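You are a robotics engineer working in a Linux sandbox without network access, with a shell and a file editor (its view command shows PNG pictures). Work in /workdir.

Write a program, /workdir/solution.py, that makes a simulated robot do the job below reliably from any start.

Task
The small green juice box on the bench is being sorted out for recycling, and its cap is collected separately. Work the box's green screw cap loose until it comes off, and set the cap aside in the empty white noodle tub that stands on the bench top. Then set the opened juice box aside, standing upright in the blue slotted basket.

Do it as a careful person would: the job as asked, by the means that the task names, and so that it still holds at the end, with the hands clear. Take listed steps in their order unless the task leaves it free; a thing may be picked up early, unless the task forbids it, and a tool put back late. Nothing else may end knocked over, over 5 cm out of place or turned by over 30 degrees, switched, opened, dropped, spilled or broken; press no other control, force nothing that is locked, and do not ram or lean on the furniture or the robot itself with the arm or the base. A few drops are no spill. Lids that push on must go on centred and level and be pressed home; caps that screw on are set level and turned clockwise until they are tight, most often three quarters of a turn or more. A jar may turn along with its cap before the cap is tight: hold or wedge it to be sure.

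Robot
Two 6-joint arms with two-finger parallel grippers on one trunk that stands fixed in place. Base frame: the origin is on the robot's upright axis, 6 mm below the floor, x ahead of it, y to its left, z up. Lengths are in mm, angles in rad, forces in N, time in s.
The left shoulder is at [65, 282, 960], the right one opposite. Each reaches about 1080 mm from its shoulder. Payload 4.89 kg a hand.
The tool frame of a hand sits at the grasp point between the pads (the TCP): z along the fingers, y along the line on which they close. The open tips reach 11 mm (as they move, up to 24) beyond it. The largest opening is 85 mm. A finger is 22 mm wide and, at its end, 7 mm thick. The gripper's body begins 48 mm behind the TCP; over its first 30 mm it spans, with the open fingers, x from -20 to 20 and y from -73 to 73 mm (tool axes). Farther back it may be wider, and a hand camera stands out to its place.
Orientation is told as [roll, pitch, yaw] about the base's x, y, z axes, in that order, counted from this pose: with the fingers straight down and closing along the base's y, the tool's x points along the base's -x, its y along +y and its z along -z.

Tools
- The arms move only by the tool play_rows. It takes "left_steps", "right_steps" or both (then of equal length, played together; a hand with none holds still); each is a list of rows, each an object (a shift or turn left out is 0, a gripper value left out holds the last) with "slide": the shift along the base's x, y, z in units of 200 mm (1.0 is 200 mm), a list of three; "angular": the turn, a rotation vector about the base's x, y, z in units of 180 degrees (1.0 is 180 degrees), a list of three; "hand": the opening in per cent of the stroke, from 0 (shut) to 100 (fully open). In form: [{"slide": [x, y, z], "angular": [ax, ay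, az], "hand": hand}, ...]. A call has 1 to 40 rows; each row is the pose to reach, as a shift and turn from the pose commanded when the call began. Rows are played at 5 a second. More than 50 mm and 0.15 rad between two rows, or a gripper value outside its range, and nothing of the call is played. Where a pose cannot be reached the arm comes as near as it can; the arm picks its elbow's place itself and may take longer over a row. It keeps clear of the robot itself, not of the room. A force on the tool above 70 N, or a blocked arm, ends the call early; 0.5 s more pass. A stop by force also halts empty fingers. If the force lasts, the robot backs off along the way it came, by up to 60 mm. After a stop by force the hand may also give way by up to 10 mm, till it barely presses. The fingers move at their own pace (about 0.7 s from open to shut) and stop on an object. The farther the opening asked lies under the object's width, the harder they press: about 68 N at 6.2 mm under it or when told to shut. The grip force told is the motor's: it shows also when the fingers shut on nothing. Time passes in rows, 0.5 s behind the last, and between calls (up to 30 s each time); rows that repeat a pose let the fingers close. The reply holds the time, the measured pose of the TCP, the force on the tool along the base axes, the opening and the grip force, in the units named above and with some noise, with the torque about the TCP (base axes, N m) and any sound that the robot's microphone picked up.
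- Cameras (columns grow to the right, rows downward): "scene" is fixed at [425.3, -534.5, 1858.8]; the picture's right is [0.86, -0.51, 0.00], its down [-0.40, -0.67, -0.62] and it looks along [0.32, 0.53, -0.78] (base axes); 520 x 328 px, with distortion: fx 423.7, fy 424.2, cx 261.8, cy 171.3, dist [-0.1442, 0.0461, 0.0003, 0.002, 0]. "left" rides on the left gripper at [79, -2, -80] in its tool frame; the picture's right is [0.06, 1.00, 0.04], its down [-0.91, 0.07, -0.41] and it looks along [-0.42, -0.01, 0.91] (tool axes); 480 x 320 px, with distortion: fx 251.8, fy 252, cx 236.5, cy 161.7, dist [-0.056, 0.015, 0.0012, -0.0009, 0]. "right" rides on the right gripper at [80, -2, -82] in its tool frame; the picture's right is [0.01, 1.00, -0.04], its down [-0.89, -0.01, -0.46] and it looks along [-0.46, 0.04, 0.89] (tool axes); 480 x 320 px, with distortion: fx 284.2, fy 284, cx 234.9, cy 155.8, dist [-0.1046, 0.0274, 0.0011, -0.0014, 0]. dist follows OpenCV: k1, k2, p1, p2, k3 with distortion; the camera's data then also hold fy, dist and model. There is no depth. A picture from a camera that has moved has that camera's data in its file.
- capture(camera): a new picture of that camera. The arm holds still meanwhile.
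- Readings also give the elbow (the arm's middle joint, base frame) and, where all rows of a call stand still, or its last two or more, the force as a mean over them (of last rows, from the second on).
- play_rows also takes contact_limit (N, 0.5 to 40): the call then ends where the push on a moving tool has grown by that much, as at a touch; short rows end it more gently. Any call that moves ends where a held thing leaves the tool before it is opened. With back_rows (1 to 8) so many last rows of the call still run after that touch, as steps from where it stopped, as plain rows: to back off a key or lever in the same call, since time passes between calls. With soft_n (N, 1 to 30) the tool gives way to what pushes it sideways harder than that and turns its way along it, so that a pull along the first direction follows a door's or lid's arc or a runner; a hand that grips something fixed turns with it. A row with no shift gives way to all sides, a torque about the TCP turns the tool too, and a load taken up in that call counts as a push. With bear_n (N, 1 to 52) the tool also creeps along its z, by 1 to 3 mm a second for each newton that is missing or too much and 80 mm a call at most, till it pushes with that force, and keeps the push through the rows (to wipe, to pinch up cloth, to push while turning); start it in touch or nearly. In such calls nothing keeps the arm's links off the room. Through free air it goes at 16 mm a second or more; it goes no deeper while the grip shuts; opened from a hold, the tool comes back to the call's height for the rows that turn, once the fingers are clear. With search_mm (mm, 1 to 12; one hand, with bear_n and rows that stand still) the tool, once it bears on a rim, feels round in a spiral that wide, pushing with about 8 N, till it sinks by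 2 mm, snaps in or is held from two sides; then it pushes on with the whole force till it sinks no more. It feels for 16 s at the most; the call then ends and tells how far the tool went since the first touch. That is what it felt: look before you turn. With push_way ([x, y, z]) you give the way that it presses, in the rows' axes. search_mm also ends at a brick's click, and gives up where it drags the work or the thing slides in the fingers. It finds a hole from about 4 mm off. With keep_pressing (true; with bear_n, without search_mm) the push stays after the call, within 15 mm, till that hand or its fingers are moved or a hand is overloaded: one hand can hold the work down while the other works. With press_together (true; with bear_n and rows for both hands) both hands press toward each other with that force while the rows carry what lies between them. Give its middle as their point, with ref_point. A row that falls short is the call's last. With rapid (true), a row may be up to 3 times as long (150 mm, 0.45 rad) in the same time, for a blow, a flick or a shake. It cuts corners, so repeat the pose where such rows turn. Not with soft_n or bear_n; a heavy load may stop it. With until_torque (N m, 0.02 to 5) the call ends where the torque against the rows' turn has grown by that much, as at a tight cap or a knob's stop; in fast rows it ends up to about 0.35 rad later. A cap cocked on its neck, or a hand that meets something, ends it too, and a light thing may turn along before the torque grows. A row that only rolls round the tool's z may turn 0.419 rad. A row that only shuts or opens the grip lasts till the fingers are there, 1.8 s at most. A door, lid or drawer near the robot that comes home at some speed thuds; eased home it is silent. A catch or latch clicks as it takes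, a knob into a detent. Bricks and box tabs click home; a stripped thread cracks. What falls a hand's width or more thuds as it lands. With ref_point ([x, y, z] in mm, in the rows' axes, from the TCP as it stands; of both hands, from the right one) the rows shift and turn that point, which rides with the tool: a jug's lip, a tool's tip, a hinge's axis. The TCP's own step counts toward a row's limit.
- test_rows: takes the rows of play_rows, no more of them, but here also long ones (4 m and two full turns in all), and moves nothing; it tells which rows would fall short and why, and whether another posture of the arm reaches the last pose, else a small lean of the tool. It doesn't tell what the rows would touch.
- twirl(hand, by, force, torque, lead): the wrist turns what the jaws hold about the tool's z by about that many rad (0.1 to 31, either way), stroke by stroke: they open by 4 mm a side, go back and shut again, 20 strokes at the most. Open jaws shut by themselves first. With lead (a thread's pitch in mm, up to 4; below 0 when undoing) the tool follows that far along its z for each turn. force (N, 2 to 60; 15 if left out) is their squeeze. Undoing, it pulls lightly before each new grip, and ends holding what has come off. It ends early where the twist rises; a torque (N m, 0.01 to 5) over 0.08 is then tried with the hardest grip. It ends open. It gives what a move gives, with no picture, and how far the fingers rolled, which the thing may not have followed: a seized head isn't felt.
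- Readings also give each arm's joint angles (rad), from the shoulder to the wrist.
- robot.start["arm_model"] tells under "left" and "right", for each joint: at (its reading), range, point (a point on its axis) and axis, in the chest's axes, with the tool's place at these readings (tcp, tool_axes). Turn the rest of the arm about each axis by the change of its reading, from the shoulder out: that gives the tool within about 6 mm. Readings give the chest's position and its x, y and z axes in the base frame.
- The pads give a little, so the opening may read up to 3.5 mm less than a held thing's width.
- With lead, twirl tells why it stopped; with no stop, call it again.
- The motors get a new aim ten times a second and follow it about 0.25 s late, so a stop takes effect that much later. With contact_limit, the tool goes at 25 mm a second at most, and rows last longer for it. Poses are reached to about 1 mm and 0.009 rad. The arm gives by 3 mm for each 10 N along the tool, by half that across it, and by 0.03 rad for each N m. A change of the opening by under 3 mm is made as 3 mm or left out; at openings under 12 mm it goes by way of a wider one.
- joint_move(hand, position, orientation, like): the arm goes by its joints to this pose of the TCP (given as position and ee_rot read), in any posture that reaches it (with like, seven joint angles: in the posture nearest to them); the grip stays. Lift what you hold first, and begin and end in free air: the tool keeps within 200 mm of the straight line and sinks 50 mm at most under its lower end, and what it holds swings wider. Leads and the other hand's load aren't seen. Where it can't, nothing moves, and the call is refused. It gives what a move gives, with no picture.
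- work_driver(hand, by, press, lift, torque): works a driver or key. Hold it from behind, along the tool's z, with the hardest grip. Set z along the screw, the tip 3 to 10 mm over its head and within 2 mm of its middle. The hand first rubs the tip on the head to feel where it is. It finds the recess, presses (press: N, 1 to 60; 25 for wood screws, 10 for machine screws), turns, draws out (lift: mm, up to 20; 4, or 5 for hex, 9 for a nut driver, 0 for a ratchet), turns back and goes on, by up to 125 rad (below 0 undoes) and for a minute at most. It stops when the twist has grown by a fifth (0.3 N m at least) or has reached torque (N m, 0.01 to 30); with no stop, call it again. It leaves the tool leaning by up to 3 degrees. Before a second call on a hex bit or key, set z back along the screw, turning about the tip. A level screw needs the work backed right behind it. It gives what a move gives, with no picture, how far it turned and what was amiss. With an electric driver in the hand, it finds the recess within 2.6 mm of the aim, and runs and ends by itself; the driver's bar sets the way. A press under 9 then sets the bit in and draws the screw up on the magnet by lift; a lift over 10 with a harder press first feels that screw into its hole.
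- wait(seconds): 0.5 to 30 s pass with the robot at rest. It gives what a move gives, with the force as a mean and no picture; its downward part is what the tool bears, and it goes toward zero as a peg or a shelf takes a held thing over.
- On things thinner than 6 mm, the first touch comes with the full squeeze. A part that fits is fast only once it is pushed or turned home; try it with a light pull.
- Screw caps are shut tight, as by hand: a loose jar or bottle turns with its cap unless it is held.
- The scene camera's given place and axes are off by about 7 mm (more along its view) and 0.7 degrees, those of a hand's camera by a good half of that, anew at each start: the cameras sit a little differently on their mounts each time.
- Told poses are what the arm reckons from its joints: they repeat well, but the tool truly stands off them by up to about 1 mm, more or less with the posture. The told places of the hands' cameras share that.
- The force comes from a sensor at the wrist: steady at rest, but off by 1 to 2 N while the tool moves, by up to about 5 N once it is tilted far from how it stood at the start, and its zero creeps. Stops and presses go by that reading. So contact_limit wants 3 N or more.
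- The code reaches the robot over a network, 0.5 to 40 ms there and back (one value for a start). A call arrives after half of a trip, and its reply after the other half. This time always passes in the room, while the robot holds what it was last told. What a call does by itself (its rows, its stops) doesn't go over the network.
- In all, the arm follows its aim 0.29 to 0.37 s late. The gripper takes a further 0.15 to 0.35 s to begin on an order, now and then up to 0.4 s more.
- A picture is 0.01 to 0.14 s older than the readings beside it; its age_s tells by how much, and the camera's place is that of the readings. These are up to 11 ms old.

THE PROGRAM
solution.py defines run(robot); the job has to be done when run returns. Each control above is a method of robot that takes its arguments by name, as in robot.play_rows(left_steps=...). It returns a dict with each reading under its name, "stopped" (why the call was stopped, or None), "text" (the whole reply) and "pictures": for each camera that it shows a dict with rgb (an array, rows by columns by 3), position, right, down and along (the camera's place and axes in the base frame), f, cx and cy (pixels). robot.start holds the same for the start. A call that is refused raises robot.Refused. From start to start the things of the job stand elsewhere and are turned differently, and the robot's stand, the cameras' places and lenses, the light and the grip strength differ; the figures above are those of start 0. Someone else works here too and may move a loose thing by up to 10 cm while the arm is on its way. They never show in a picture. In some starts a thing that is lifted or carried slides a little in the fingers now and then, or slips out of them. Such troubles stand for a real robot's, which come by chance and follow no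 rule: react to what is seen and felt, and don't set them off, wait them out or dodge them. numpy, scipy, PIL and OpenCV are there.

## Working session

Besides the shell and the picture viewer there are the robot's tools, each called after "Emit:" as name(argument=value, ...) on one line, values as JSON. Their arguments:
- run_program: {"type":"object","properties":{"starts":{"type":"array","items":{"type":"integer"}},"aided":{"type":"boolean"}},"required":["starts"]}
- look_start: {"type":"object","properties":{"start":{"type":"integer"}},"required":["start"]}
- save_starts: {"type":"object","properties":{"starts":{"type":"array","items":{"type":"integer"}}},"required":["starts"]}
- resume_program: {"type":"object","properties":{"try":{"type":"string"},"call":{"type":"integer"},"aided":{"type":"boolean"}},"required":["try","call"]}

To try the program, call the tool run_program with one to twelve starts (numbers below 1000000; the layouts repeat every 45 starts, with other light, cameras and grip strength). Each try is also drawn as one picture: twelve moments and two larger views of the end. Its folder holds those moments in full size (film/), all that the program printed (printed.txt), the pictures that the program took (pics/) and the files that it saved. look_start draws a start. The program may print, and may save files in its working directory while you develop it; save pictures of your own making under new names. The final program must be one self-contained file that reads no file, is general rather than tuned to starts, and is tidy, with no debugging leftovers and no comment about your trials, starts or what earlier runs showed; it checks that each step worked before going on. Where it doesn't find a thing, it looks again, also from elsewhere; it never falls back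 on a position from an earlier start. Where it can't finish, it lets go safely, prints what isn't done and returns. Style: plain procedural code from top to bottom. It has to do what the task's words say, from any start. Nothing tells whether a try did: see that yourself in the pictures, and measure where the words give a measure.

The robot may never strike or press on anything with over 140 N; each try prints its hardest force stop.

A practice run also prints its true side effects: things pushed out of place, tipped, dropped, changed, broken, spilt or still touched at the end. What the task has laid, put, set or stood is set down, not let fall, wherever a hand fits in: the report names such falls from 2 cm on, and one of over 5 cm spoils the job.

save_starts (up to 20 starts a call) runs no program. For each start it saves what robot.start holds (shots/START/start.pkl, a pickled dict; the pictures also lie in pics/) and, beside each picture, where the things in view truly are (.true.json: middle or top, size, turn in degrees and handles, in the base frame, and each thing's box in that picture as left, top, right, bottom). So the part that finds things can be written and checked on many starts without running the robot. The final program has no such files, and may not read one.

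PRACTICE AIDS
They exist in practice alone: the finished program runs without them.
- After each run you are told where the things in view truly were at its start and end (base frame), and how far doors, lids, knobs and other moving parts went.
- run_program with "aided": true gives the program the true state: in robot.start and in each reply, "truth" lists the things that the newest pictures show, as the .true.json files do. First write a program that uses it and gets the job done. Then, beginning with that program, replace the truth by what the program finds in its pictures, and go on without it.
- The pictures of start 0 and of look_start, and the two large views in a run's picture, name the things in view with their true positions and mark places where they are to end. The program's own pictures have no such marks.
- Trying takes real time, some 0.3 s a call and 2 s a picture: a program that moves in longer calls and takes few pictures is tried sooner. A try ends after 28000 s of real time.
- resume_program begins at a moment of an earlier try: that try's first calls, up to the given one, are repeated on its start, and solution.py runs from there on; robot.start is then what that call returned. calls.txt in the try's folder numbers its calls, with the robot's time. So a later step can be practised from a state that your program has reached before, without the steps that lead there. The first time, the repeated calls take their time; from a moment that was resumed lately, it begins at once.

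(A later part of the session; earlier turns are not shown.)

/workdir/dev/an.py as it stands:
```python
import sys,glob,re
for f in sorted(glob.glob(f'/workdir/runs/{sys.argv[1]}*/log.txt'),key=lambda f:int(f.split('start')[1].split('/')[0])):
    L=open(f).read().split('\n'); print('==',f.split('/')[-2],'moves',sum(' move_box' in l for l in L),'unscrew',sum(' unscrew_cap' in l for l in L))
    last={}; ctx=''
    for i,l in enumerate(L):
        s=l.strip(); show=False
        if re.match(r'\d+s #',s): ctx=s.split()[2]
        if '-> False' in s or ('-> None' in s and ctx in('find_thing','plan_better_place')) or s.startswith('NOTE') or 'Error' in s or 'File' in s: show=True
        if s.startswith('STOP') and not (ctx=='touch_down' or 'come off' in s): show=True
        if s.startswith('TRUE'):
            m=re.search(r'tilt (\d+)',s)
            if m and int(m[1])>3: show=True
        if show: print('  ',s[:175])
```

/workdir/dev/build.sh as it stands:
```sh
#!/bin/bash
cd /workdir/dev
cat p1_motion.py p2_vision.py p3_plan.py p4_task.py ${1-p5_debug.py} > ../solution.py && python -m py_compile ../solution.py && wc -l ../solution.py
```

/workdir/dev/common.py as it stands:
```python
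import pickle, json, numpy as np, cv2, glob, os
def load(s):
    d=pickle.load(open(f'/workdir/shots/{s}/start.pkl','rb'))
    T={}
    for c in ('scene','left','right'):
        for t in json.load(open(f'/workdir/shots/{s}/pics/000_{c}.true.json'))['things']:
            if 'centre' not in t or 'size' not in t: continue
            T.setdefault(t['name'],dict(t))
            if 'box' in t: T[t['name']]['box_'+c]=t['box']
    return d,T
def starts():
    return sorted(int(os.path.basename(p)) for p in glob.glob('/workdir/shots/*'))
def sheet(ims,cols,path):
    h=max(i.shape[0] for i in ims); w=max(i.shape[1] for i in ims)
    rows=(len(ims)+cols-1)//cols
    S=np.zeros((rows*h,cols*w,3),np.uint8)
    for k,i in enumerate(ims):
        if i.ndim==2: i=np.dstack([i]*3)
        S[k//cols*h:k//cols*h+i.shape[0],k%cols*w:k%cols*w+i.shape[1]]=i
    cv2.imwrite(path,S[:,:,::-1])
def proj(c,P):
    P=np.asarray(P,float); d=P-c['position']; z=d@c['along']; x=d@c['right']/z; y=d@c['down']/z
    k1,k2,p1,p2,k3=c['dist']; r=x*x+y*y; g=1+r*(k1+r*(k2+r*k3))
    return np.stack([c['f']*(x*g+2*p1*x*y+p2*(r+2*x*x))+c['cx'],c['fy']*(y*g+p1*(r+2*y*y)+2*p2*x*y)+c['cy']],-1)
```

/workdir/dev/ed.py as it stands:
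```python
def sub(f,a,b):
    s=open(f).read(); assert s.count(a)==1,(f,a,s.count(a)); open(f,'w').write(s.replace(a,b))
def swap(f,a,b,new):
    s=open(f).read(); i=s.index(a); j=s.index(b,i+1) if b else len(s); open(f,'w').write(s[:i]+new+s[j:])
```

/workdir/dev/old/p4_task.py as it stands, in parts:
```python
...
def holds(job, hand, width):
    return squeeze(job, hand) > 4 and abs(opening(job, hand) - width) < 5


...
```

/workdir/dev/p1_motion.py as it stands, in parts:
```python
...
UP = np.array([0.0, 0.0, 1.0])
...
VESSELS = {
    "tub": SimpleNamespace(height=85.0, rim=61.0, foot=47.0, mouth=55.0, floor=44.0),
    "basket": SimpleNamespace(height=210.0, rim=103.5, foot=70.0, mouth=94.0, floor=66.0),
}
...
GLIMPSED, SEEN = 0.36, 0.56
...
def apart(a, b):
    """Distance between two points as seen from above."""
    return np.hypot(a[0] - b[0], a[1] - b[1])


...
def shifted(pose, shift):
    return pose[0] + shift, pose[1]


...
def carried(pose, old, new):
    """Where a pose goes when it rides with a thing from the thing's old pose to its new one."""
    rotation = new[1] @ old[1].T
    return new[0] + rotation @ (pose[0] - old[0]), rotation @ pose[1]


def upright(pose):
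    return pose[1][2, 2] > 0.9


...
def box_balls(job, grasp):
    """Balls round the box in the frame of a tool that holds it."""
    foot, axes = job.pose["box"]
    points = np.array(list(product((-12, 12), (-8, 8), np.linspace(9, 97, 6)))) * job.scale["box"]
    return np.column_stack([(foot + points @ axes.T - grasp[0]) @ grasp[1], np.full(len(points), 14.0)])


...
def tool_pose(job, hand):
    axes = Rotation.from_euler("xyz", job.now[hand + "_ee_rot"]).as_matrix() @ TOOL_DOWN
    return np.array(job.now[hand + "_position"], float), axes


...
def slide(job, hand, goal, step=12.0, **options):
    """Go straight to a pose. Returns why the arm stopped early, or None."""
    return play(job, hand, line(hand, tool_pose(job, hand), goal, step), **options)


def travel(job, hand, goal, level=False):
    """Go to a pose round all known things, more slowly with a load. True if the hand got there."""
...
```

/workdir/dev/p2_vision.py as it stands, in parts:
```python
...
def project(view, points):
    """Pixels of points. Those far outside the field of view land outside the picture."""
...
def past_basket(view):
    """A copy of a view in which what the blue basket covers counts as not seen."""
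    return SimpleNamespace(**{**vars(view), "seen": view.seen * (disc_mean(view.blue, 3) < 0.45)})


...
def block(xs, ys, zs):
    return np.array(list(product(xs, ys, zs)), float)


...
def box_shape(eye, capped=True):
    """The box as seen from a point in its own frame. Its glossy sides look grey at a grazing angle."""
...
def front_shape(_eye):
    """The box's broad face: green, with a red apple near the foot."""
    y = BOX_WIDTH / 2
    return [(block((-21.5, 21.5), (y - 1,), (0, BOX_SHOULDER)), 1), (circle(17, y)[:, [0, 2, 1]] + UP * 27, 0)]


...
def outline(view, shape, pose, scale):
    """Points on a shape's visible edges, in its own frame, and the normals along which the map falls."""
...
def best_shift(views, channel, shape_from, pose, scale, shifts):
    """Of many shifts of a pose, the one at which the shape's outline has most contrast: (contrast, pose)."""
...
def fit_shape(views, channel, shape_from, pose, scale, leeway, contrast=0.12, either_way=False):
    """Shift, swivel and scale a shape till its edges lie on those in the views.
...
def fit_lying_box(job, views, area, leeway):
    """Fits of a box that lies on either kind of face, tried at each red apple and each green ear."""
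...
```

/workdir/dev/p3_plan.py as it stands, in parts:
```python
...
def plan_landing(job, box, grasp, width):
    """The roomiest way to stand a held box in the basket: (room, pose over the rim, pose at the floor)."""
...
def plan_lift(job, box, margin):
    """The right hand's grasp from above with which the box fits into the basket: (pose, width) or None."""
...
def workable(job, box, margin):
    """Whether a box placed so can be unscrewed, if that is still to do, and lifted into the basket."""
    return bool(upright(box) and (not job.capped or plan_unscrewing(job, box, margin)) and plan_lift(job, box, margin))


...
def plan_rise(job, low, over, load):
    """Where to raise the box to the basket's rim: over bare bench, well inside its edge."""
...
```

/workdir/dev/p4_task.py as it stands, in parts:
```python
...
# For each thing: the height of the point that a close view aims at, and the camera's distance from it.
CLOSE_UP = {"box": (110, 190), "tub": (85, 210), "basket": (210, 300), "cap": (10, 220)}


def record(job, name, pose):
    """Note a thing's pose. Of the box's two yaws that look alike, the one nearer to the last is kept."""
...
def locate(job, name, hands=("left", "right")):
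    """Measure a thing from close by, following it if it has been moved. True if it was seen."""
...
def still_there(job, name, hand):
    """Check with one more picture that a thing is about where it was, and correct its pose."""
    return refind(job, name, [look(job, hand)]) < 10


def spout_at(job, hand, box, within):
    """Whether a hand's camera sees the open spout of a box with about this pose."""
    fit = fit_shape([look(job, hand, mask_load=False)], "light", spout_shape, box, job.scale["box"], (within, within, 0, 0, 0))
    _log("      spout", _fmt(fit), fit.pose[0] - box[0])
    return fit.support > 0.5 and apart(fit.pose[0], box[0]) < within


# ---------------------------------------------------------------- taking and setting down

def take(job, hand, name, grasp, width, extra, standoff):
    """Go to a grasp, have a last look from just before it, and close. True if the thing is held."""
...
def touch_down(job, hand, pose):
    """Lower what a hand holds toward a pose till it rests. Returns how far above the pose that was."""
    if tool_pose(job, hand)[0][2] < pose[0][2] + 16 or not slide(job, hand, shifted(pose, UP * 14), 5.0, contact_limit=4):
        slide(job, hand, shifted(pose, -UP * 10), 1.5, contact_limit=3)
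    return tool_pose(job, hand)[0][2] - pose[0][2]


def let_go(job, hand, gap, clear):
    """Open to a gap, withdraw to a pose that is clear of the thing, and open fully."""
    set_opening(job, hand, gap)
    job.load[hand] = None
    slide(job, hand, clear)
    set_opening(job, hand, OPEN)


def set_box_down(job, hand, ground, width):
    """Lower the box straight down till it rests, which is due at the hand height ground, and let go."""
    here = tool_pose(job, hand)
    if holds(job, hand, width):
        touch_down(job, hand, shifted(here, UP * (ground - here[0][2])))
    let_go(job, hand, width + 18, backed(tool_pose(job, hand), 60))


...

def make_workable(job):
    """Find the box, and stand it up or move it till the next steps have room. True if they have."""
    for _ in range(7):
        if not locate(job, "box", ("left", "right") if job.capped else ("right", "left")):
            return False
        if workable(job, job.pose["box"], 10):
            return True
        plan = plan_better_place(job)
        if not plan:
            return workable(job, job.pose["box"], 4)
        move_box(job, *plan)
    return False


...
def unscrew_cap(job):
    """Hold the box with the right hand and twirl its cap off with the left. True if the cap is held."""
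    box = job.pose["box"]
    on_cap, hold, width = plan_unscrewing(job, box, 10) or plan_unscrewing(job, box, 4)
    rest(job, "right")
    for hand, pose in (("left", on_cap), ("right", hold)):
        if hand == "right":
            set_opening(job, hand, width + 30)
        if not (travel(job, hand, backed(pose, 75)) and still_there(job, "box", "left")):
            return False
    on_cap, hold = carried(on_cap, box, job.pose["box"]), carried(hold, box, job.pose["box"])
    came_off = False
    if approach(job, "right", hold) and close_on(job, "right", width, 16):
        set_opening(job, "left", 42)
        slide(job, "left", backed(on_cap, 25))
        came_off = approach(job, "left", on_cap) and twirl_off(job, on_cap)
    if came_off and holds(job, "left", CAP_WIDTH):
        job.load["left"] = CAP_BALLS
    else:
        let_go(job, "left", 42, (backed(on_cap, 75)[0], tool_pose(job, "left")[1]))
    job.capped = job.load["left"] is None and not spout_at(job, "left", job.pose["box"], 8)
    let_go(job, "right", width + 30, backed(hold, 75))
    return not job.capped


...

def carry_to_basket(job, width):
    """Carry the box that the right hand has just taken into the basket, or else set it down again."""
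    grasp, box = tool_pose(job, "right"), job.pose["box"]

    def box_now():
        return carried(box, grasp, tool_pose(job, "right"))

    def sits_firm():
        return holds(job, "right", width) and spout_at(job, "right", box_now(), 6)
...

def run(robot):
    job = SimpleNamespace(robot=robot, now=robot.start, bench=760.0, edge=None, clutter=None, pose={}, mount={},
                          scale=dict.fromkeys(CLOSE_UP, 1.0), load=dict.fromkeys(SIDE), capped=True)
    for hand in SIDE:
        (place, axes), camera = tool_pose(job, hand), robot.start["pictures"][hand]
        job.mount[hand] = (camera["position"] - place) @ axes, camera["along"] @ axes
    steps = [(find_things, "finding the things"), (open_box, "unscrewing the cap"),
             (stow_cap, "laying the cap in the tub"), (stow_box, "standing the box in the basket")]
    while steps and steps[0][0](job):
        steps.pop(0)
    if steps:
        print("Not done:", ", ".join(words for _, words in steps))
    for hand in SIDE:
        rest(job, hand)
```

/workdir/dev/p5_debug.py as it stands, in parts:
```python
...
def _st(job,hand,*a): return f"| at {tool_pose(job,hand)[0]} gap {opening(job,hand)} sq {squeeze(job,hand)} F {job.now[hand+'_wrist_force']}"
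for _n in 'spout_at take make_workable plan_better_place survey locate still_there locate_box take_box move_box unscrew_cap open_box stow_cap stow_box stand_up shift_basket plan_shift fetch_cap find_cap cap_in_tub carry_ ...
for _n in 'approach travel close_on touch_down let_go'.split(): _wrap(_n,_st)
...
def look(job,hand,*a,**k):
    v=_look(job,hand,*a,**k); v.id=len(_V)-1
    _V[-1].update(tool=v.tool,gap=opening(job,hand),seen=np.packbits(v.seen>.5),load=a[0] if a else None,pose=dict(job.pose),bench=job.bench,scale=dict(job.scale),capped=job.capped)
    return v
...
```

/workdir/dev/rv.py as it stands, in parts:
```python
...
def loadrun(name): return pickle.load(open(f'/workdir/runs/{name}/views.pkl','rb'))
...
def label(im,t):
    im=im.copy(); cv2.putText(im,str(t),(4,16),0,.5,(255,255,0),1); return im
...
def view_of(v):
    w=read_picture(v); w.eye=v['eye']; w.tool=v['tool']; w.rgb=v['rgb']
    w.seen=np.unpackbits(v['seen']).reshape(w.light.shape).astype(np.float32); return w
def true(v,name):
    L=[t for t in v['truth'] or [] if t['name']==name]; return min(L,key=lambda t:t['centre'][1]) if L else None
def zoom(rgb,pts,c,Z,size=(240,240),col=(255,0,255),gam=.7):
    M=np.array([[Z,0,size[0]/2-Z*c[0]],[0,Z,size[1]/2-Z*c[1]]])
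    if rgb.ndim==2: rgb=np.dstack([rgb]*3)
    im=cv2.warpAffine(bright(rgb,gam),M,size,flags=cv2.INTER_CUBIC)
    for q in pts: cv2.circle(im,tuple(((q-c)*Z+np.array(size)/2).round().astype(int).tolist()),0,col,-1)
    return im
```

```bash
cd /workdir/dev && cat > c1.py <<'EOF'
from ed import *
f='p4_task.py'
swap(f,'def spout_at(','# ---------------------------------------------------------------- taking and','''def spout_at(job, hand, within):
    """Whether a hand's camera sees the box's open spout about where it should be."""
    box = job.pose["box"]
    fit = fit_shape([look(job, hand)], "light", spout_shape, box, job.scale["box"], (within, within, 0, 0, 0))
    return fit.support > 0.5 and apart(fit.pose[0], box[0]) < within


def sag(job, taken, width):
    """How far the box has slid down in the right hand since that took it. Infinite if it is gone."""
    def shape_from(eye):
        return box_shape(eye, job.capped)

    if not holds(job, "right", width):
        return np.inf
    due, scale = carried(job.pose["box"], taken, tool_pose(job, "right")), job.scale["box"]
    views, shifts = [look(job, "right", mask_load=False)], block(range(-4, 5, 2), range(-4, 5, 2), range(-36, 5, 2))
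    _, pose = best_shift(views, "green", shape_from, due, scale, shifts)
    fit = fit_shape(views, "green", shape_from, pose, scale, (4, 4, 10, 0.05, 0))
    return max(due[0][2] - fit.pose[0][2], 0) if fit.support > GLIMPSED else np.inf


''')
swap(f,'def carry_to_basket(','def run(','''def lower_into_basket(job, taken, width):
    """From the height of the basket's rim, stand the held box on its floor. True if it was let go there."""
    box = job.pose["box"]
    for _ in range(4):
        slid, centre = sag(job, taken, width), job.pose["basket"][0]
        if slid > MOST_SAG:
            break
        grasp = shifted(taken, UP * slid)
        job.load["right"] = box_balls(job, grasp)
        free, over, floor = plan_landing(job, box, grasp, width)
        if free < -2 or not travel(job, "right", over, level=True):
            break
        if not still_there(job, "basket", "right"):
            continue
        over, floor = (shifted(pose, job.pose["basket"][0] - centre) for pose in (over, floor))
        slide(job, "right", over)
        if touch_down(job, "right", floor) + slid < sag(job, taken, width) + 8:
            job.pose["box"] = carried(box, grasp, floor)
            let_go(job, "right", width + 12, over)
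            return True
        slide(job, "right", over)
    return False


def carry_to_basket(job, width):
    """Carry the box that the right hand has just taken into the basket, or else set it down again."""
    taken, box = tool_pose(job, "right"), job.pose["box"]
    low, over = shifted(taken, UP * 30), plan_landing(job, box, taken, width)[1]
    beside = plan_rise(job, low, over, job.load["right"])
    slide(job, "right", low, 6.0)
    for pose in (beside, shifted(beside, UP * (over[0][2] - low[0][2]))):
        if sag(job, taken, width) > MOST_SAG or not travel(job, "right", pose, level=True):
            break
        low = beside
    else:
        if lower_into_basket(job, taken, width):
            return spout_at(job, "right", 12)
    if holds(job, "right", width):
        travel(job, "right", low, level=True)
    foot, axes = carried(box, taken, tool_pose(job, "right"))
    job.pose["box"] = np.append(foot[:2], job.bench), axes
    set_box_down(job, "right", taken[0][2], width)
    return False


def stow_box(job):
    for _ in range(10):
        if not (locate(job, "basket", ("right",)) and make_workable(job)):
            return False
        if stowed(job):
            return True
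        grasp, width = plan_lift(job, job.pose["box"], 10) or plan_lift(job, job.pose["box"], 4)
        if take(job, "right", "box", grasp, width, 24, 85) and carry_to_basket(job, width):
            return True
    return False


''')
sub(f,'not spout_at(job, "left", job.pose["box"], 8)','not spout_at(job, "left", 8)')
sub(f,'''"cap": (10, 220)}
''','''"cap": (10, 220)}
# A box that has slid farther than this in the fingers is set down and taken anew.
MOST_SAG = 21.0
''')
sub(f,'''        if workable(job, job.pose["box"], 10):
            return True
        plan''','''        if stowed(job) or workable(job, job.pose["box"], 10):
            return True
        plan''')
sub(f,'''def make_workable(job):''','''def stowed(job):
    """Whether the opened box stands in the basket."""
    box = job.pose["box"]
    return not job.capped and upright(box) and apart(box[0], job.pose["basket"][0]) < VESSELS["basket"].floor


def make_workable(job):''')
sub(f,'''    if tool_pose(job, hand)[0][2] < pose[0][2] + 16 or not slide(job, hand, shifted(pose, UP * 14), 5.0, contact_limit=4):
        slide(job, hand, shifted(pose, -UP * 10), 1.5, contact_limit=3)
''','''    near = shifted(pose, UP * 14)
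    if tool_pose(job, hand)[0][2] < near[0][2] + 2 or not slide(job, hand, near, 5.0, contact_limit=4):
        slide(job, hand, shifted(pose, -UP * 18), 1.5, contact_limit=3)
''')
sub('p5_debug.py',"'spout_at take","'sag lower_into_basket spout_at take")
EOF
python c1.py && ./build.sh
```

```text
1428 ../solution.py
```

Emit:
run_program(starts=[0,3,15,16,17,18,19,20,21,22,23,24], aided=true)

```text
start 0: the program ran to its end; ended at 405 s after 188 calls; force stops 0; side effects: juice tipped; picture: runs/017_start0/film.png
truly, at the start (base frame, mm): juice box middle [828.0, 204.0, 825.0], turned -68.0 degrees; noodle tub middle [746.0, 314.0, 809.0], turned -121.0 degrees; lid middle [828.0, 204.0, 882.0], turned -68.0 degrees; waste basket middle [937.0, -97.0, 871.0], turned 5.0 degrees; paper ball middle [1036.0, -189.0, 787.0], turned 9.0 degrees
truly, at the end (base frame, mm): juice box middle [841.0, 111.0, 784.0], turned -47.0 degrees; noodle tub middle [746.0, 314.0, 809.0], turned -121.0 degrees
Not done: standing the box in the basket

start 3: the program ran to its end; ended at 212 s after 113 calls; force stops 0; side effects: none; picture: runs/017_start3/film.png
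truly, at the start (base frame, mm): juice box middle [714.0, 206.0, 817.0], turned -117.0 degrees; noodle tub middle [740.0, 397.0, 800.0], turned -4.0 degrees; lid middle [714.0, 206.0, 874.0], turned -117.0 degrees; waste basket middle [957.0, -54.0, 863.0], turned 3.0 degrees
truly, at the end (base frame, mm): juice box middle [971.0, -46.0, 821.0], turned -152.0 degrees; noodle tub middle [740.0, 397.0, 800.0], turned -4.0 degrees; lid middle [739.0, 399.0, 767.0], turned 92.0 degrees; light switch rocker middle [498.0, -779.0, 1191.0], turned to 7.0 degrees (shut -7.0, open 7.0)
truly, parts that move: light switch rocker turns from -7 (shut) to 7 (open) degrees: 7 at the start, 7 to 7 on the way, 7 at the end

start 15: the program ran to its end; ended at 206 s after 110 calls; force stops 0; side effects: none; picture: runs/017_start15/film.png
truly, at the start (base frame, mm): juice box middle [689.0, 141.0, 811.0], turned 5.0 degrees; noodle tub middle [839.0, 394.0, 795.0], turned -68.0 degrees; blue waste basket top [886.0, -151.0, 756.0], turned 10.0 degrees; waste basket middle [886.0, -151.0, 857.0], turned 10.0 degrees; lid middle [689.0, 141.0, 868.0], turned 5.0 degrees; paper ball middle [970.0, -262.0, 771.0], turned -11.0 degrees
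truly, at the end (base frame, mm): juice box middle [907.0, -157.0, 815.0], turned -17.0 degrees; noodle tub middle [839.0, 394.0, 795.0], turned -68.0 degrees; blue waste basket top [886.0, -151.0, 756.0], turned 10.0 degrees; lid middle [841.0, 393.0, 761.0], turned 23.0 degrees

start 16: the program ran to its end; ended at 199 s after 104 calls; force stops 0; side effects: none; picture: runs/017_start16/film.png
truly, at the start (base frame, mm): juice box middle [867.0, 162.0, 823.0], turned 44.0 degrees; noodle tub middle [690.0, 355.0, 807.0], turned 88.0 degrees; blue waste basket top [881.0, 14.0, 768.0], turned 14.0 degrees; waste basket middle [881.0, 14.0, 869.0], turned 14.0 degrees; paper ball middle [951.0, -111.0, 785.0], turned -47.0 degrees; lid middle [867.0, 162.0, 880.0], turned 44.0 degrees
truly, at the end (base frame, mm): juice box middle [904.0, 15.0, 827.0], turned 5.0 degrees; noodle tub middle [690.0, 355.0, 807.0], turned 88.0 degrees; lid middle [691.0, 354.0, 774.0], turned 32.0 degrees

start 17: the program ran to its end; ended at 286 s after 152 calls; force stops 0; side effects: none; picture: runs/017_start17/film.png
truly, at the start (base frame, mm): juice box middle [833.0, 59.0, 824.0], turned 137.0 degrees; noodle tub middle [849.0, 190.0, 808.0], turned 34.0 degrees; blue waste basket top [847.0, -149.0, 769.0], turned 2.0 degrees; lid middle [833.0, 59.0, 881.0], turned 137.0 degrees; waste basket middle [847.0, -149.0, 870.0], turned 2.0 degrees
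truly, at the end (base frame, mm): juice box middle [870.0, -155.0, 828.0], turned 164.0 degrees; noodle tub middle [850.0, 190.0, 808.0], turned 34.0 degrees; blue waste basket top [847.0, -149.0, 769.0], turned 2.0 degrees; waste basket middle [847.0, -149.0, 870.0], turned 2.0 degrees

start 18: the program ran to its end; ended at 205 s after 103 calls; force stops 0; side effects: none; picture: runs/017_start18/film.png
truly, at the start (base frame, mm): juice box middle [1024.0, 213.0, 823.0], turned -155.0 degrees; noodle tub middle [765.0, 599.0, 806.0], turned 49.0 degrees; blue waste basket top [869.0, 20.0, 767.0], turned 11.0 degrees; waste basket middle [869.0, 20.0, 869.0], turned 11.0 degrees; green basket's bag middle [949.0, 629.0, 902.0]; green basket's bag drawstring middle [956.0, 635.0, 905.0]; waste basket middle [950.0, 628.0, 869.0], turned 6.0 degrees
truly, at the end (base frame, mm): juice box middle [892.0, 23.0, 827.0], turned -173.0 degrees; noodle tub middle [765.0, 599.0, 806.0], turned 49.0 degrees

start 19: the program ran to its end; ended at 397 s after 174 calls; force stops 0; side effects: juice tipped; picture: runs/017_start19/film.png
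truly, at the start (base frame, mm): juice box middle [697.0, 213.0, 818.0], turned 39.0 degrees; noodle tub middle [855.0, 479.0, 802.0], turned -90.0 degrees; blue waste basket top [865.0, -110.0, 763.0], turned -16.0 degrees; lid middle [697.0, 213.0, 875.0], turned 39.0 degrees; waste basket middle [865.0, -110.0, 864.0], turned -16.0 degrees
truly, at the end (base frame, mm): juice box middle [829.0, 73.0, 778.0], turned -90.0 degrees; noodle tub middle [855.0, 479.0, 802.0], turned -90.0 degrees; blue waste basket top [865.0, -110.0, 763.0], turned -16.0 degrees
Not done: standing the box in the basket

start 20: the program ran to its end; ended at 208 s after 102 calls; force stops 0; side effects: none; picture: runs/017_start20/film.png
truly, at the start (base frame, mm): juice box middle [735.0, 165.0, 816.0], turned -152.0 degrees; noodle tub middle [731.0, 268.0, 800.0], turned 76.0 degrees; lid middle [735.0, 165.0, 873.0], turned -152.0 degrees; waste basket middle [861.0, -6.0, 863.0], turned 0.0 degrees; outer folded bag strip middle [993.0, 375.0, 769.0], its own corners [[885.0, 432.0, 758.0], [888.0, 312.0, 758.0], [995.0, 315.0, 758.0], [992.0, 435.0, 758.0]], 37% lying open; paper ball middle [977.0, 162.0, 779.0], turned -38.0 degrees; bin bag roll middle [1013.0, 375.0, 776.0], turned -88.0 degrees; inner folded bag strip middle [1013.0, 375.0, 774.0], its own corners [[993.0, 435.0, 758.0], [996.0, 315.0, 758.0], [1018.0, 316.0, 758.0], [1014.0, 435.0, 758.0]], 15% lying open; green basket's bag middle [986.0, 596.0, 896.0]
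truly, at the end (base frame, mm): juice box middle [861.0, -6.0, 820.0], turned 123.0 degrees; noodle tub middle [731.0, 268.0, 800.0], turned 76.0 degrees; light switch rocker middle [390.0, -726.0, 1190.0], turned to 7.0 degrees (shut -7.0, open 7.0); lid middle [731.0, 268.0, 767.0], turned -118.0 degrees
truly, parts that move: light switch rocker turns from -7 (shut) to 7 (open) degrees: 7 at the start, 7 to 7 on the way, 7 at the end

start 21: the program ran to its end; ended at 208 s after 104 calls; force stops 0; side effects: none; picture: runs/017_start21/film.png
truly, at the start (base frame, mm): juice box middle [825.0, 249.0, 826.0], turned -101.0 degrees; noodle tub middle [760.0, 539.0, 810.0], turned 77.0 degrees; lid middle [825.0, 249.0, 883.0], turned -101.0 degrees; waste basket middle [891.0, -32.0, 872.0], turned -4.0 degrees; green basket's bag middle [998.0, 585.0, 906.0]; green basket's bag drawstring middle [1005.0, 590.0, 908.0]; waste basket middle [998.0, 584.0, 872.0], turned 3.0 degrees; orange peel middle [998.0, 584.0, 848.0], turned 73.0 degrees
truly, at the end (base frame, mm): juice box middle [913.0, -32.0, 830.0], turned -86.0 degrees; noodle tub middle [760.0, 539.0, 810.0], turned 77.0 degrees; lid middle [760.0, 540.0, 777.0], turned -55.0 degrees

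start 22: the program ran to its end; ended at 202 s after 101 calls; force stops 0; side effects: none; picture: runs/017_start22/film.png
truly, at the start (base frame, mm): juice box middle [715.0, 242.0, 826.0], turned 40.0 degrees; noodle tub middle [703.0, 533.0, 810.0], turned -144.0 degrees; blue waste basket top [930.0, -6.0, 771.0], turned 21.0 degrees; lid middle [715.0, 242.0, 883.0], turned 40.0 degrees; waste basket middle [930.0, -6.0, 872.0], turned 21.0 degrees; green basket's bag middle [1008.0, 587.0, 906.0]; green basket's bag drawstring middle [1014.0, 592.0, 908.0]; waste basket middle [1008.0, 585.0, 872.0], turned 5.0 degrees; orange peel middle [1008.0, 586.0, 847.0], turned 75.0 degrees
truly, at the end (base frame, mm): juice box middle [950.0, 5.0, 830.0], turned 31.0 degrees; noodle tub middle [703.0, 533.0, 810.0], turned -144.0 degrees; lid middle [703.0, 531.0, 776.0], turned 87.0 degrees

start 23: the program ran to its end; ended at 201 s after 104 calls; force stops 0; side effects: none; picture: runs/017_start23/film.png
truly, at the start (base frame, mm): juice box middle [931.0, 88.0, 822.0], turned -67.0 degrees; noodle tub middle [750.0, 295.0, 806.0], turned 65.0 degrees; waste basket middle [947.0, -66.0, 868.0], turned 16.0 degrees
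truly, at the end (base frame, mm): juice box middle [966.0, -54.0, 826.0], turned -63.0 degrees; noodle tub middle [750.0, 295.0, 806.0], turned 65.0 degrees; lid middle [750.0, 295.0, 773.0], turned -35.0 degrees

start 24: the program ran to its end; ended at 209 s after 102 calls; force stops 0; side effects: none; picture: runs/017_start24/film.png
truly, at the start (base frame, mm): juice box middle [815.0, 294.0, 823.0], turned 0.0 degrees; noodle tub middle [829.0, 420.0, 806.0], turned -123.0 degrees; blue waste basket top [930.0, -110.0, 767.0], turned 7.0 degrees; lid middle [815.0, 294.0, 880.0], turned 0.0 degrees
truly, at the end (base frame, mm): juice box middle [950.0, -101.0, 827.0], turned -65.0 degrees; noodle tub middle [829.0, 420.0, 806.0], turned -123.0 degrees; lid middle [828.0, 419.0, 773.0], turned -41.0 degrees
```

```bash
cd /workdir/dev && python an.py 017 | cut -c1-170 | head -90
```

```text
== 017_start0 moves 9 unscrew 1
   STOP #31 play_rows stopped in row 3 (left hand): the held thing left the tool; the commanded pose is now the measured one
   157s #84 stow_box  -> False
   194s #102 carry_to_basket 46.9 -> False
   198s #106 travel right <[ 808.    56.3 1098.6] az73 ln22 x73> -> False | at [ 793.9   47.5 1059.1] gap 40.8 sq 0.2 F [0.4, -0.9, -0.8]
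   STOP #107 play_rows stopped in row 10 (right hand): the held thing left the tool; the commanded pose is now the measured one
   NOTE #107 heard thud
   TRUE v29 juice box [841.0, 111.0, 784.0] z[765.0, 804.0] yaw -47.0 tilt 90
   209s #114 make_workable  -> False
   226s #123 take left box <[839.8 110.1 796.7] az-137 ln20 x43> 47.3 18 60 -> False
   240s #126 still_there box left -> False
   240s #127 find_thing  -> None box[v35] all [(0.44, 213), (0.34, 154), (0.34, 138), (0.24, 155)]
   252s #133 take left box <[839.9 110.3 796.7] az-137 ln20 x43> 47.6 18 60 -> False
   266s #136 still_there box left -> False
   266s #137 find_thing  -> None box[v38] all [(0.43, 214), (0.33, 137), (0.32, 154), (0.28, 74)]
   279s #143 take left box <[839.9 110.4 796.7] az-137 ln20 x43> 47.3 18 60 -> False
   293s #146 still_there box left -> False
   293s #147 find_thing  -> None box[v41] all [(0.49, 213), (0.33, 137), (0.26, 75), (0.24, 112)]
   306s #153 take left box <[840.1 110.3 796.7] az-137 ln20 x43> 47.6 18 60 -> False
   320s #156 still_there box left -> False
   320s #157 find_thing  -> None box[v44] all [(0.43, 214), (0.32, 139), (0.27, 75), (0.24, 113)]
   333s #163 take left box <[840.4 110.  796.7] az-137 ln20 x43> 47.9 18 60 -> False
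   346s #166 still_there box left -> False
   346s #167 find_thing  -> None box[v47] all [(0.4, 213), (0.34, 154), (0.31, 137), (0.25, 154)]
   359s #173 take left box <[839.8 110.3 796.7] az-137 ln20 x43> 47.6 18 60 -> False
   373s #176 still_there box left -> False
   373s #177 find_thing  -> None box[v50] all [(0.41, 214), (0.34, 138), (0.26, 72), (0.23, 114)]
   386s #183 take left box <[839.6 110.1 796.7] az-137 ln20 x43> 47.7 18 60 -> False
   400s #186 still_there box left -> False
   400s #187 find_thing  -> None box[v53] all [(0.4, 214), (0.33, 139), (0.23, 115), (0.23, 71)]
== 017_start3 moves 0 unscrew 1
   147s #72 carry_to_basket 36.5 -> False
== 017_start15 moves 0 unscrew 1
   139s #67 carry_to_basket 36.7 -> False
   144s #71 travel right <[ 817.5   37.7 1086.2] az5 ln22 x6> -> False | at [817.1  38.1 926. ] gap 27.9 sq 0.1 F [-1.0, 0.1, -2.2]
   STOP #72 play_rows stopped in row 3 (right hand): the held thing left the tool; the commanded pose is now the measured one
== 017_start16 moves 1 unscrew 1
== 017_start17 moves 2 unscrew 1
   171s #85 carry_to_basket 36.6 -> False
   177s #90 lower_into_basket <[835.3  50.3 857.4] az7 ln22 x8> 36.6 -> False
   177s #91 travel right <[ 866.3 -154.7 1102.2] az-16 ln22 x-15> -> False | at [ 850.8  -57.6 1123.2] gap 29.6 sq 0.0 F [0.3, 0.2, -0.4]
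   STOP #92 play_rows stopped in row 7 (right hand): the held thing left the tool; the commanded pose is now the measured one
   NOTE #92 heard thud
== 017_start18 moves 1 unscrew 1
   TRUE v15 lid [765.0, 593.0, 908.0] z[901.0, 915.0] yaw 176.0 tilt 6
== 017_start19 moves 8 unscrew 1
   TRUE v15 lid [849.0, 475.0, 908.0] z[900.0, 915.0] yaw 4.0 tilt 6
   138s #66 stow_box  -> False
   147s #71 travel right <[731.5 243.8 923.4] az-20 ln45 x-20> -> False | at [730.9 189.3 954.8] gap 84.8 sq 0.0 F [-0.2, -0.7, 2.5]
   NOTE #72 right hand out of reach, approached as far as the arm can row 9 (row 9: the arm would meet the other arm; short by 23.0 mm and 0.017 rad)
   175s #87 carry_to_basket 36.5 -> False
   179s #91 travel right <[ 798.6   76.  1096. ] az66 ln22 x67> -> False | at [ 798.1   75.5 1095.9] gap 29.6 sq 0.0 F [-0.6, 0.4, -0.8]
   STOP #92 play_rows stopped in row 10 (right hand): the held thing left the tool; the commanded pose is now the measured one
   NOTE #92 heard thud
   TRUE v25 juice box [887.0, 64.0, 778.0] z[758.0, 797.0] yaw 86.0 tilt 90
   190s #99 make_workable  -> False
   TRUE v32 juice box [829.0, 73.0, 778.0] z[758.0, 797.0] yaw -90.0 tilt 90
   268s #130 take left box <[833.   72.  789.7] az0 ln20 x-180> 47.2 18 60 -> False
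   279s #132 still_there box left -> False
   279s #133 find_thing  -> None box[v34] all [(0.53, 205), (0.35, 34), (0.32, 97), (0.3, 59)]
   291s #138 take left box <[833.2  71.8 789.7] az0 ln20 x-180> 47.4 18 60 -> False
   302s #140 still_there box left -> False
   302s #141 find_thing  -> None box[v37] all [(0.5, 205), (0.31, 34), (0.29, 92), (0.26, 104)]
   314s #146 take left box <[832.9  71.7 789.7] az0 ln20 x-180> 47.4 18 60 -> False
   325s #148 still_there box left -> False
   325s #149 find_thing  -> None box[v40] all [(0.51, 206), (0.33, 97), (0.31, 33), (0.26, 62)]
   336s #154 take left box <[832.9  72.  789.7] az0 ln20 x-180> 47.5 18 60 -> False
   348s #156 still_there box left -> False
   348s #157 find_thing  -> None box[v43] all [(0.5, 206), (0.41, 33), (0.32, 95), (0.24, 106)]
   359s #162 take left box <[833.1  71.9 789.7] az0 ln20 x-180> 47.5 18 60 -> False
   370s #164 still_there box left -> False
   370s #165 find_thing  -> None box[v46] all [(0.48, 206), (0.31, 92), (0.31, 65), (0.3, 35)]
   381s #170 take left box <[833.   71.9 789.7] az0 ln20 x-180> 47.3 18 60 -> False
   393s #172 still_there box left -> False
   393s #173 find_thing  -> None box[v49] all [(0.54, 205), (0.47, 21), (0.31, 56), (0.3, 92)]
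== 017_start20 moves 1 unscrew 1
== 017_start21 moves 1 unscrew 1
== 017_start22 moves 1 unscrew 1
== 017_start23 moves 1 unscrew 1
== 017_start24 moves 1 unscrew 1
```

```bash
cd /workdir/dev && sed -n '/stow_box/,/#74/p' ../runs/017_start19/log.txt | cut -c1-190 | head -16; echo; sed -n '/#99 make_workable/,/#130/p' ../runs/017_start19/log.txt | cut -c1-210 | head -50; echo; sed -n '/#92 heard/,/take right/p' ../runs/017_start17/log.txt | cut -c1-190 | head -50
```

```text
138s #66 stow_box  -> False
  138s #66 locate basket (right) -> True
    138s #66 travel left <[ 540.   380.  1098.7] az0 ln0 x180> -> True | at [ 539.6  380.1 1098.5] gap 85.3 sq 0.1 F [0.2, -0.3, -0.2]
    141s #67 travel right <[ 807.1  -12.2 1128. ] az-39 ln45 x-39> -> True | at [ 806.8  -12.  1128.1] gap 84.8 sq 0.1 F [-0.6, -0.4, 2.0]
    146s #69 travel right <[ 731.5 -105.4 1128. ] az-39 ln45 x-39> -> True | at [ 731.9 -105.4 1128.2] gap 84.8 sq 0.0 F [-0.1, -0.1, 1.8]
    147s #71 find_thing  -> fit<[ 867.  -111.9  762.4] az0 ln0 x-0> s0.998 sup0.98 n276 basket[v17,v18] all [(0.98, 276), (0.12, 327)]
  147s #71 make_workable  -> True
    147s #71 locate box (right,left) -> True
      147s #71 travel right <[731.5 243.8 923.4] az-20 ln45 x-20> -> False | at [730.9 189.3 954.8] gap 84.8 sq 0.0 F [-0.2, -0.7, 2.5]
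        NOTE #72 right hand out of reach, approached as far as the arm can row 9 (row 9: the arm would meet the other arm; short by 23.0 mm and 0.017 rad)
      150s #72 travel right <[706.  172.2 923.4] az-20 ln45 x-20> -> True | at [706.6 172.2 924.2] gap 84.8 sq 0.0 F [-0.8, 0.1, 2.2]
      151s #74 travel right <[736.1 222.  939.1] az0 ln30 x0> -> True | at [735.9 221.4 938.8] gap 84.8 sq 0.0 F [-0.6, -0.5, 1.0]

  190s #99 make_workable  -> False
    190s #99 locate box (right,left) -> True
      190s #99 travel right <[724.6  25.4 967.2] az54 ln45 x54> -> True | at [724.7  25.2 966.9] gap 85.3 sq 0.1 F [-0.7, 0.0, 0.7]
      194s #101 travel right <[801.4 -30.5 967.2] az54 ln45 x54> -> True | at [801.5 -30.8 967.7] gap 85.3 sq 0.1 F [0.0, -0.6, 1.0]
      195s #103 find_thing  -> fit<[829.3  69.8 778.3] az-5 ln90 x85> s1.008 sup0.81 n317 box[v27,v28] all [(0.81, 317), (0.36, 172), (0.34, 157), (0.32, 84)]
      195s #103 travel right <[826.2 131.1 869.9] az-30 ln45 x-30> -> True | at [826.  131.2 869.6] gap 85.3 sq 0.0 F [-0.9, 0.3, 2.0]
      208s #106 travel right <[780.9  51.  869.9] az-30 ln45 x-30> -> True | at [780.8  51.  869.5] gap 85.3 sq 0.0 F [0.1, 0.8, 1.9]
      209s #108 find_thing  -> fit<[830.9  67.3 777. ] az-4 ln90 x86> s1.015 sup0.75 n432 box[v29,v30] all [(0.75, 432), (0.35, 116), (0.31, 317), (0.3, 80)]
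    209s #108 plan_better_place  -> (left,<[888.5  62.9 789.7] az0 ln0 x176>,47.5,<[888.2  75.  777. ] az180 ln90 x-90>)
    209s #108 move_box left <[888.5  62.9 789.7] az0 ln0 x176> 47.5 <[888.2  75.  777. ] az180 ln90 x-90> -> None
      209s #108 take left box <[888.5  62.9 789.7] az0 ln0 x176> 47.5 18 60 -> True
        209s #108 travel right <[ 540.  -380.  1098.7] az0 ln0 x180> -> True | at [ 540.4 -379.6 1098.9] gap 85.3 sq 0.0 F [-0.1, 0.2, -0.4]
        223s #109 travel left <[888.5  62.9 849.7] az0 ln0 x176> -> True | at [887.6  62.9 850. ] gap 85.3 sq 0.0 F [0.4, -0.2, 0.0]
        226s #110 still_there box left -> True
          226s #111 find_thing  -> fit<[828.8  70.5 777.2] az-4 ln90 x86> s1.015 sup0.63 n233 box[v31] all [(0.63, 233), (0.27, 56), (0.24, 71), (0.23, 131)]
        229s #113 approach left <[886.5  65.9 789.9] az-101 ln0 x176> -> True | at [886.5  66.  790. ] gap 65.9 sq 0.1 F [0.2, 0.0, 0.5]
        233s #114 close_on left 47.5 22 -> True | at [886.8  66.  790.3] gap 45.1 sq 25.6 F [-0.5, 0.5, 0.3]
      238s #118 travel left <[830.1  74.9 805.1] az-24 ln0 x-0> -> True | at [830.6  75.1 805.7] gap 45.1 sq 25.4 F [0.1, -0.1, -2.3]
      247s #120 touch_down left <[830.6  75.1 790.1] az-124 ln0 x0> -> -0.1 | at [830.8  74.7 790. ] gap 45.1 sq 25.5 F [-0.1, 0.2, -1.1]
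        STOP #121 play_rows stopped in row 13 (left hand): the force on the tool changed by as much as was asked; the commanded pose now l  
      250s #121 let_go left 65.5 <[830.9  74.8 850. ] az-135 ln0 x0> -> None | at [830.5  74.6 850.1] gap 85.3 sq 0.1 F [0.3, -0.3, -0.6]
    254s #124 locate box (right,left) -> True
      254s #124 travel left <[ 540.   380.  1098.7] az0 ln0 x180> -> True | at [ 539.8  380.3 1098.3] gap 85.3 sq 0.0 F [0.7, -0.5, -0.3]
      261s #126 travel right <[796.5 126.4 886.9] az-27 ln30 x-27> -> True | at [796.2 125.8 887.1] gap 85.3 sq 0.1 F [-0.2, -0.2, 1.1]
      TRUE v32 juice box [829.0, 73.0, 778.0] z[758.0, 797.0] yaw -90.0 tilt 90
      267s #128 travel right <[754.2  44.7 886.9] az-27 ln30 x-27> -> True | at [754.1  45.4 886.6] gap 85.3 sq 0.1 F [0.2, 0.5, 1.1]
      268s #130 find_thing  -> fit<[890.5  72.  777.6] az-180 ln90 x-90> s1.009 sup0.78 n426 box[v32,v33] all [(0.78, 426), (0.47, 121), (0.34, 116), (0.29, 302)]

        NOTE #92 heard thud
    179s #92 let_go right 54.6 <[ 828.1  -56.  1178.7] az-4 ln22 x-4> -> None | at [ 828.2  -55.8 1178.5] gap 85.2 sq 0.1 F [0.5, 0.3, -0.4]
  183s #95 locate basket (right) -> True
    183s #95 travel right <[ 799.5  -59.5 1152.8] az-21 ln30 x-21> -> True | at [ 799.1  -60.4 1152.9] gap 85.2 sq 0.0 F [-1.1, 0.1, 0.1]
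    TRUE v25 juice box [858.0, -22.0, 824.0] z[765.0, 883.0] yaw 174.0 tilt 0
    185s #97 travel right <[ 756.5 -171.6 1152.8] az-21 ln30 x-21> -> True | at [ 757.3 -169.4 1152.8] gap 85.2 sq 0.1 F [-0.3, 0.2, -0.2]
    187s #99 find_thing  -> fit<[ 847.2 -149.   767.3] az0 ln0 x0> s0.994 sup0.92 n290 basket[v25,v26] all [(0.92, 290), (0.11, 247)]
  187s #99 make_workable  -> True
    187s #99 locate box (right,left) -> True
      187s #99 travel right <[806.2  41.2 965.5] az-35 ln45 x-35> -> True | at [805.8  39.6 966.5] gap 85.2 sq 0.1 F [-0.1, 0.6, 0.1]
      190s #101 travel right <[751.2 -36.2 965.5] az-35 ln45 x-35> -> True | at [751.5 -36.6 964.9] gap 85.2 sq 0.0 F [-0.3, 0.5, 0.2]
      192s #103 find_thing  -> fit<[858.3 -22.5 764.8] az0 ln0 x-7> s1.004 sup0.83 n199 box[v27,v28] all [(0.83, 199), (0.41, 199), (0.18, 156), (0.09, 158)]
    192s #103 plan_better_place  -> (left,<[858.2 -18.2 899.9] az-89 ln20 x-89>,24.1,<[861.5  50.  759.9] az0 ln0 x-7>)
    192s #103 move_box left <[858.2 -18.2 899.9] az-89 ln20 x-89> 24.1 <[861.5  50.  759.9] az0 ln0 x-7> -> None
      192s #103 take left box <[858.2 -18.2 899.9] az-89 ln20 x-89> 24.1 18 60 -> True
        192s #103 travel right <[ 540.  -380.  1099.9] az0 ln0 x180> -> True | at [ 539.9 -379.5 1100.1] gap 85.2 sq 0.0 F [-0.7, -0.2, -0.9]
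        198s #104 travel left <[857.9   2.4 956.3] az-89 ln20 x-89> -> True | at [857.4   2.4 955.7] gap 84.8 sq 0.1 F [-0.1, -0.6, -0.5]
        201s #105 still_there box left -> True
          201s #106 find_thing  -> fit<[858.2 -22.7 764.8] az0 ln0 x-6> s1.004 sup0.76 n139 box[v29] all [(0.76, 139), (0.34, 36), (0.31, 54), (0.29, 50)]
        204s #108 approach left <[858.1 -18.3 899.9] az-89 ln20 x-89> -> True | at [858.1 -17.9 900.4] gap 42.0 sq 0.0 F [-0.6, -0.9, -0.4]
        208s #109 close_on left 24.1 22 -> True | at [857.9 -17.9 900.4] gap 20.4 sq 38.9 F [-0.8, -1.0, -0.1]
      214s #114 travel left <[861.2  54.8 910.6] az-89 ln20 x-89> -> True | at [861.4  54.6 910.5] gap 20.4 sq 39.2 F [-0.4, -1.4, -2.9]
      215s #115 touch_down left <[861.4  54.6 895.6] az-90 ln20 x-89> -> 4.9 | at [861.5  54.3 900.5] gap 20.4 sq 39.0 F [-0.1, -0.8, -2.0]
        STOP #116 play_rows stopped in row 9 (left hand): the force on the tool changed by as much as was asked; the commanded pose now li  
      218s #116 let_go left 42.1 <[861.3  74.7 956.9] az-90 ln20 x-89> -> None | at [860.7  75.  956.9] gap 85.2 sq 0.1 F [-0.4, -1.3, -1.4]
    223s #119 locate box (right,left) -> True
      223s #119 travel left <[ 540.   380.  1099.9] az0 ln0 x180> -> True | at [ 539.8  380.3 1099.3] gap 85.2 sq 0.1 F [0.0, 0.2, -0.2]
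      226s #120 travel right <[809.6 103.3 939.9] az-10 ln30 x-10> -> True | at [809.6 103.4 939.7] gap 85.2 sq 0.0 F [0.4, 0.2, 0.4]
      TRUE v30 juice box [862.0, 50.0, 824.0] z[765.0, 883.0] yaw 173.0 tilt 0
      233s #123 travel right <[797.   28.3 939.9] az-10 ln30 x-10> -> True | at [797.1  29.1 939.4] gap 85.2 sq 0.1 F [-0.5, 0.4, 0.3]
      235s #125 find_thing  -> fit<[862.2  49.7 764.2] az0 ln0 x-8> s1.006 sup0.80 n310 box[v30,v31] all [(0.8, 310), (0.36, 309), (0.36, 154), (0.19, 221)]
  235s #125 take right box <[860.3  50.  856.6] az-8 ln22 x-8> 36.7 24 85 -> True
```

```bash
cd /workdir/dev && python rv.py 017_start0:33,34,35 017_start19:29,32,34
```

```text
(no output)
```

View /workdir/view/b.png

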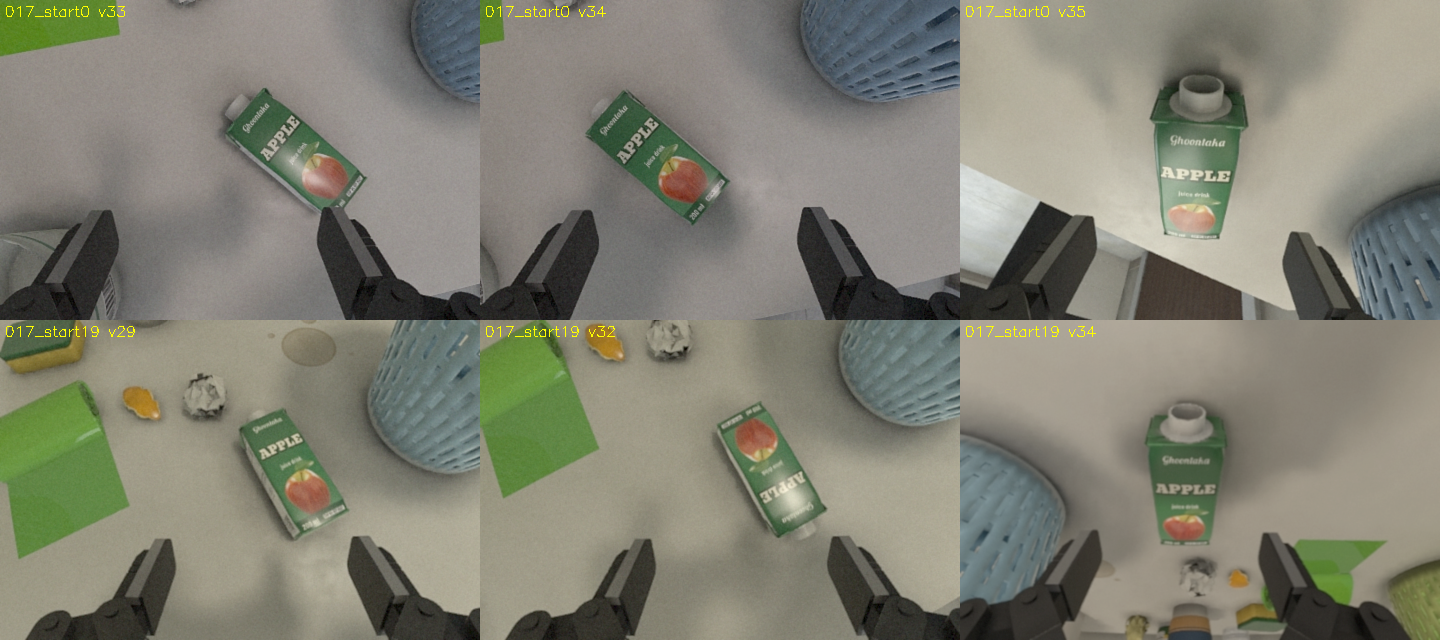

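```bash
cd /workdir/dev && cat > l1.py <<'EOF'
from rv import *
ims=[]
def mk(run,v):
    return SimpleNamespace(pose=dict(v['pose']),scale=dict(v['scale']),bench=v['bench'],capped=v['capped'])
for n,ids in (('017_start0',(33,34,35)),('017_start19',(29,31,32,34,27))):
    R=loadrun(n); V=R['V']
    for i in ids:
        v=V[i]; w=view_of(v); job=mk(R,V[i+1] if i+1<len(V) else v)
        t=true(v,'juice box'); c=np.array(t['centre']); g=np.append(c[:2],job.bench)
        fits=fit_lying_box(job,[past_basket(w)],(g-[170,170,0],g+[170,170,0]),[20,20,0,.2,0])
        f=max(fits,key=lambda f:f.support*f.count/(f.count+30))
        loc,nr=outline(w,front_shape((w.eye-f.pose[0])@f.pose[1]),f.pose,f.scale)
        px=project(w,f.pose[0]+f.scale*loc@f.pose[1].T)
        print(n,i,f.support,f.count,f.pose[0]+59*f.pose[1][:,2]-c)
        ims.append(label(zoom(w.rgb,px,px.mean(0),2,(340,380)),f'{i} {f.support:.2f}'))
        ims.append(zoom((w.green*255).astype(np.uint8),px,px.mean(0),2,(340,380)))
sheet(ims[:12],4,'../view/b.png')
EOF
python l1.py
```

```text
017_start0 33 0.7511861392407969 203 [-0.31  0.7   0.05]
017_start0 34 0.7100301103201136 224 [-0.38 -0.4   0.15]
017_start0 35 0.4618482364370905 213 [1.28 1.86 0.15]
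017_start19 29 0.7319288660313563 216 [ 3.02 -1.07 -0.93]
017_start19 31 0.6291353580992599 233 [ 0.63  1.84 -0.8 ]
017_start19 32 0.78056187134167 214 [ 2.94 -1.   -0.8 ]
017_start19 34 0.5280453117245497 205 [-2.11  1.4  -0.9 ]
017_start19 27 0.7557280714646755 156 [ 2.5   1.25 -1.05]
```

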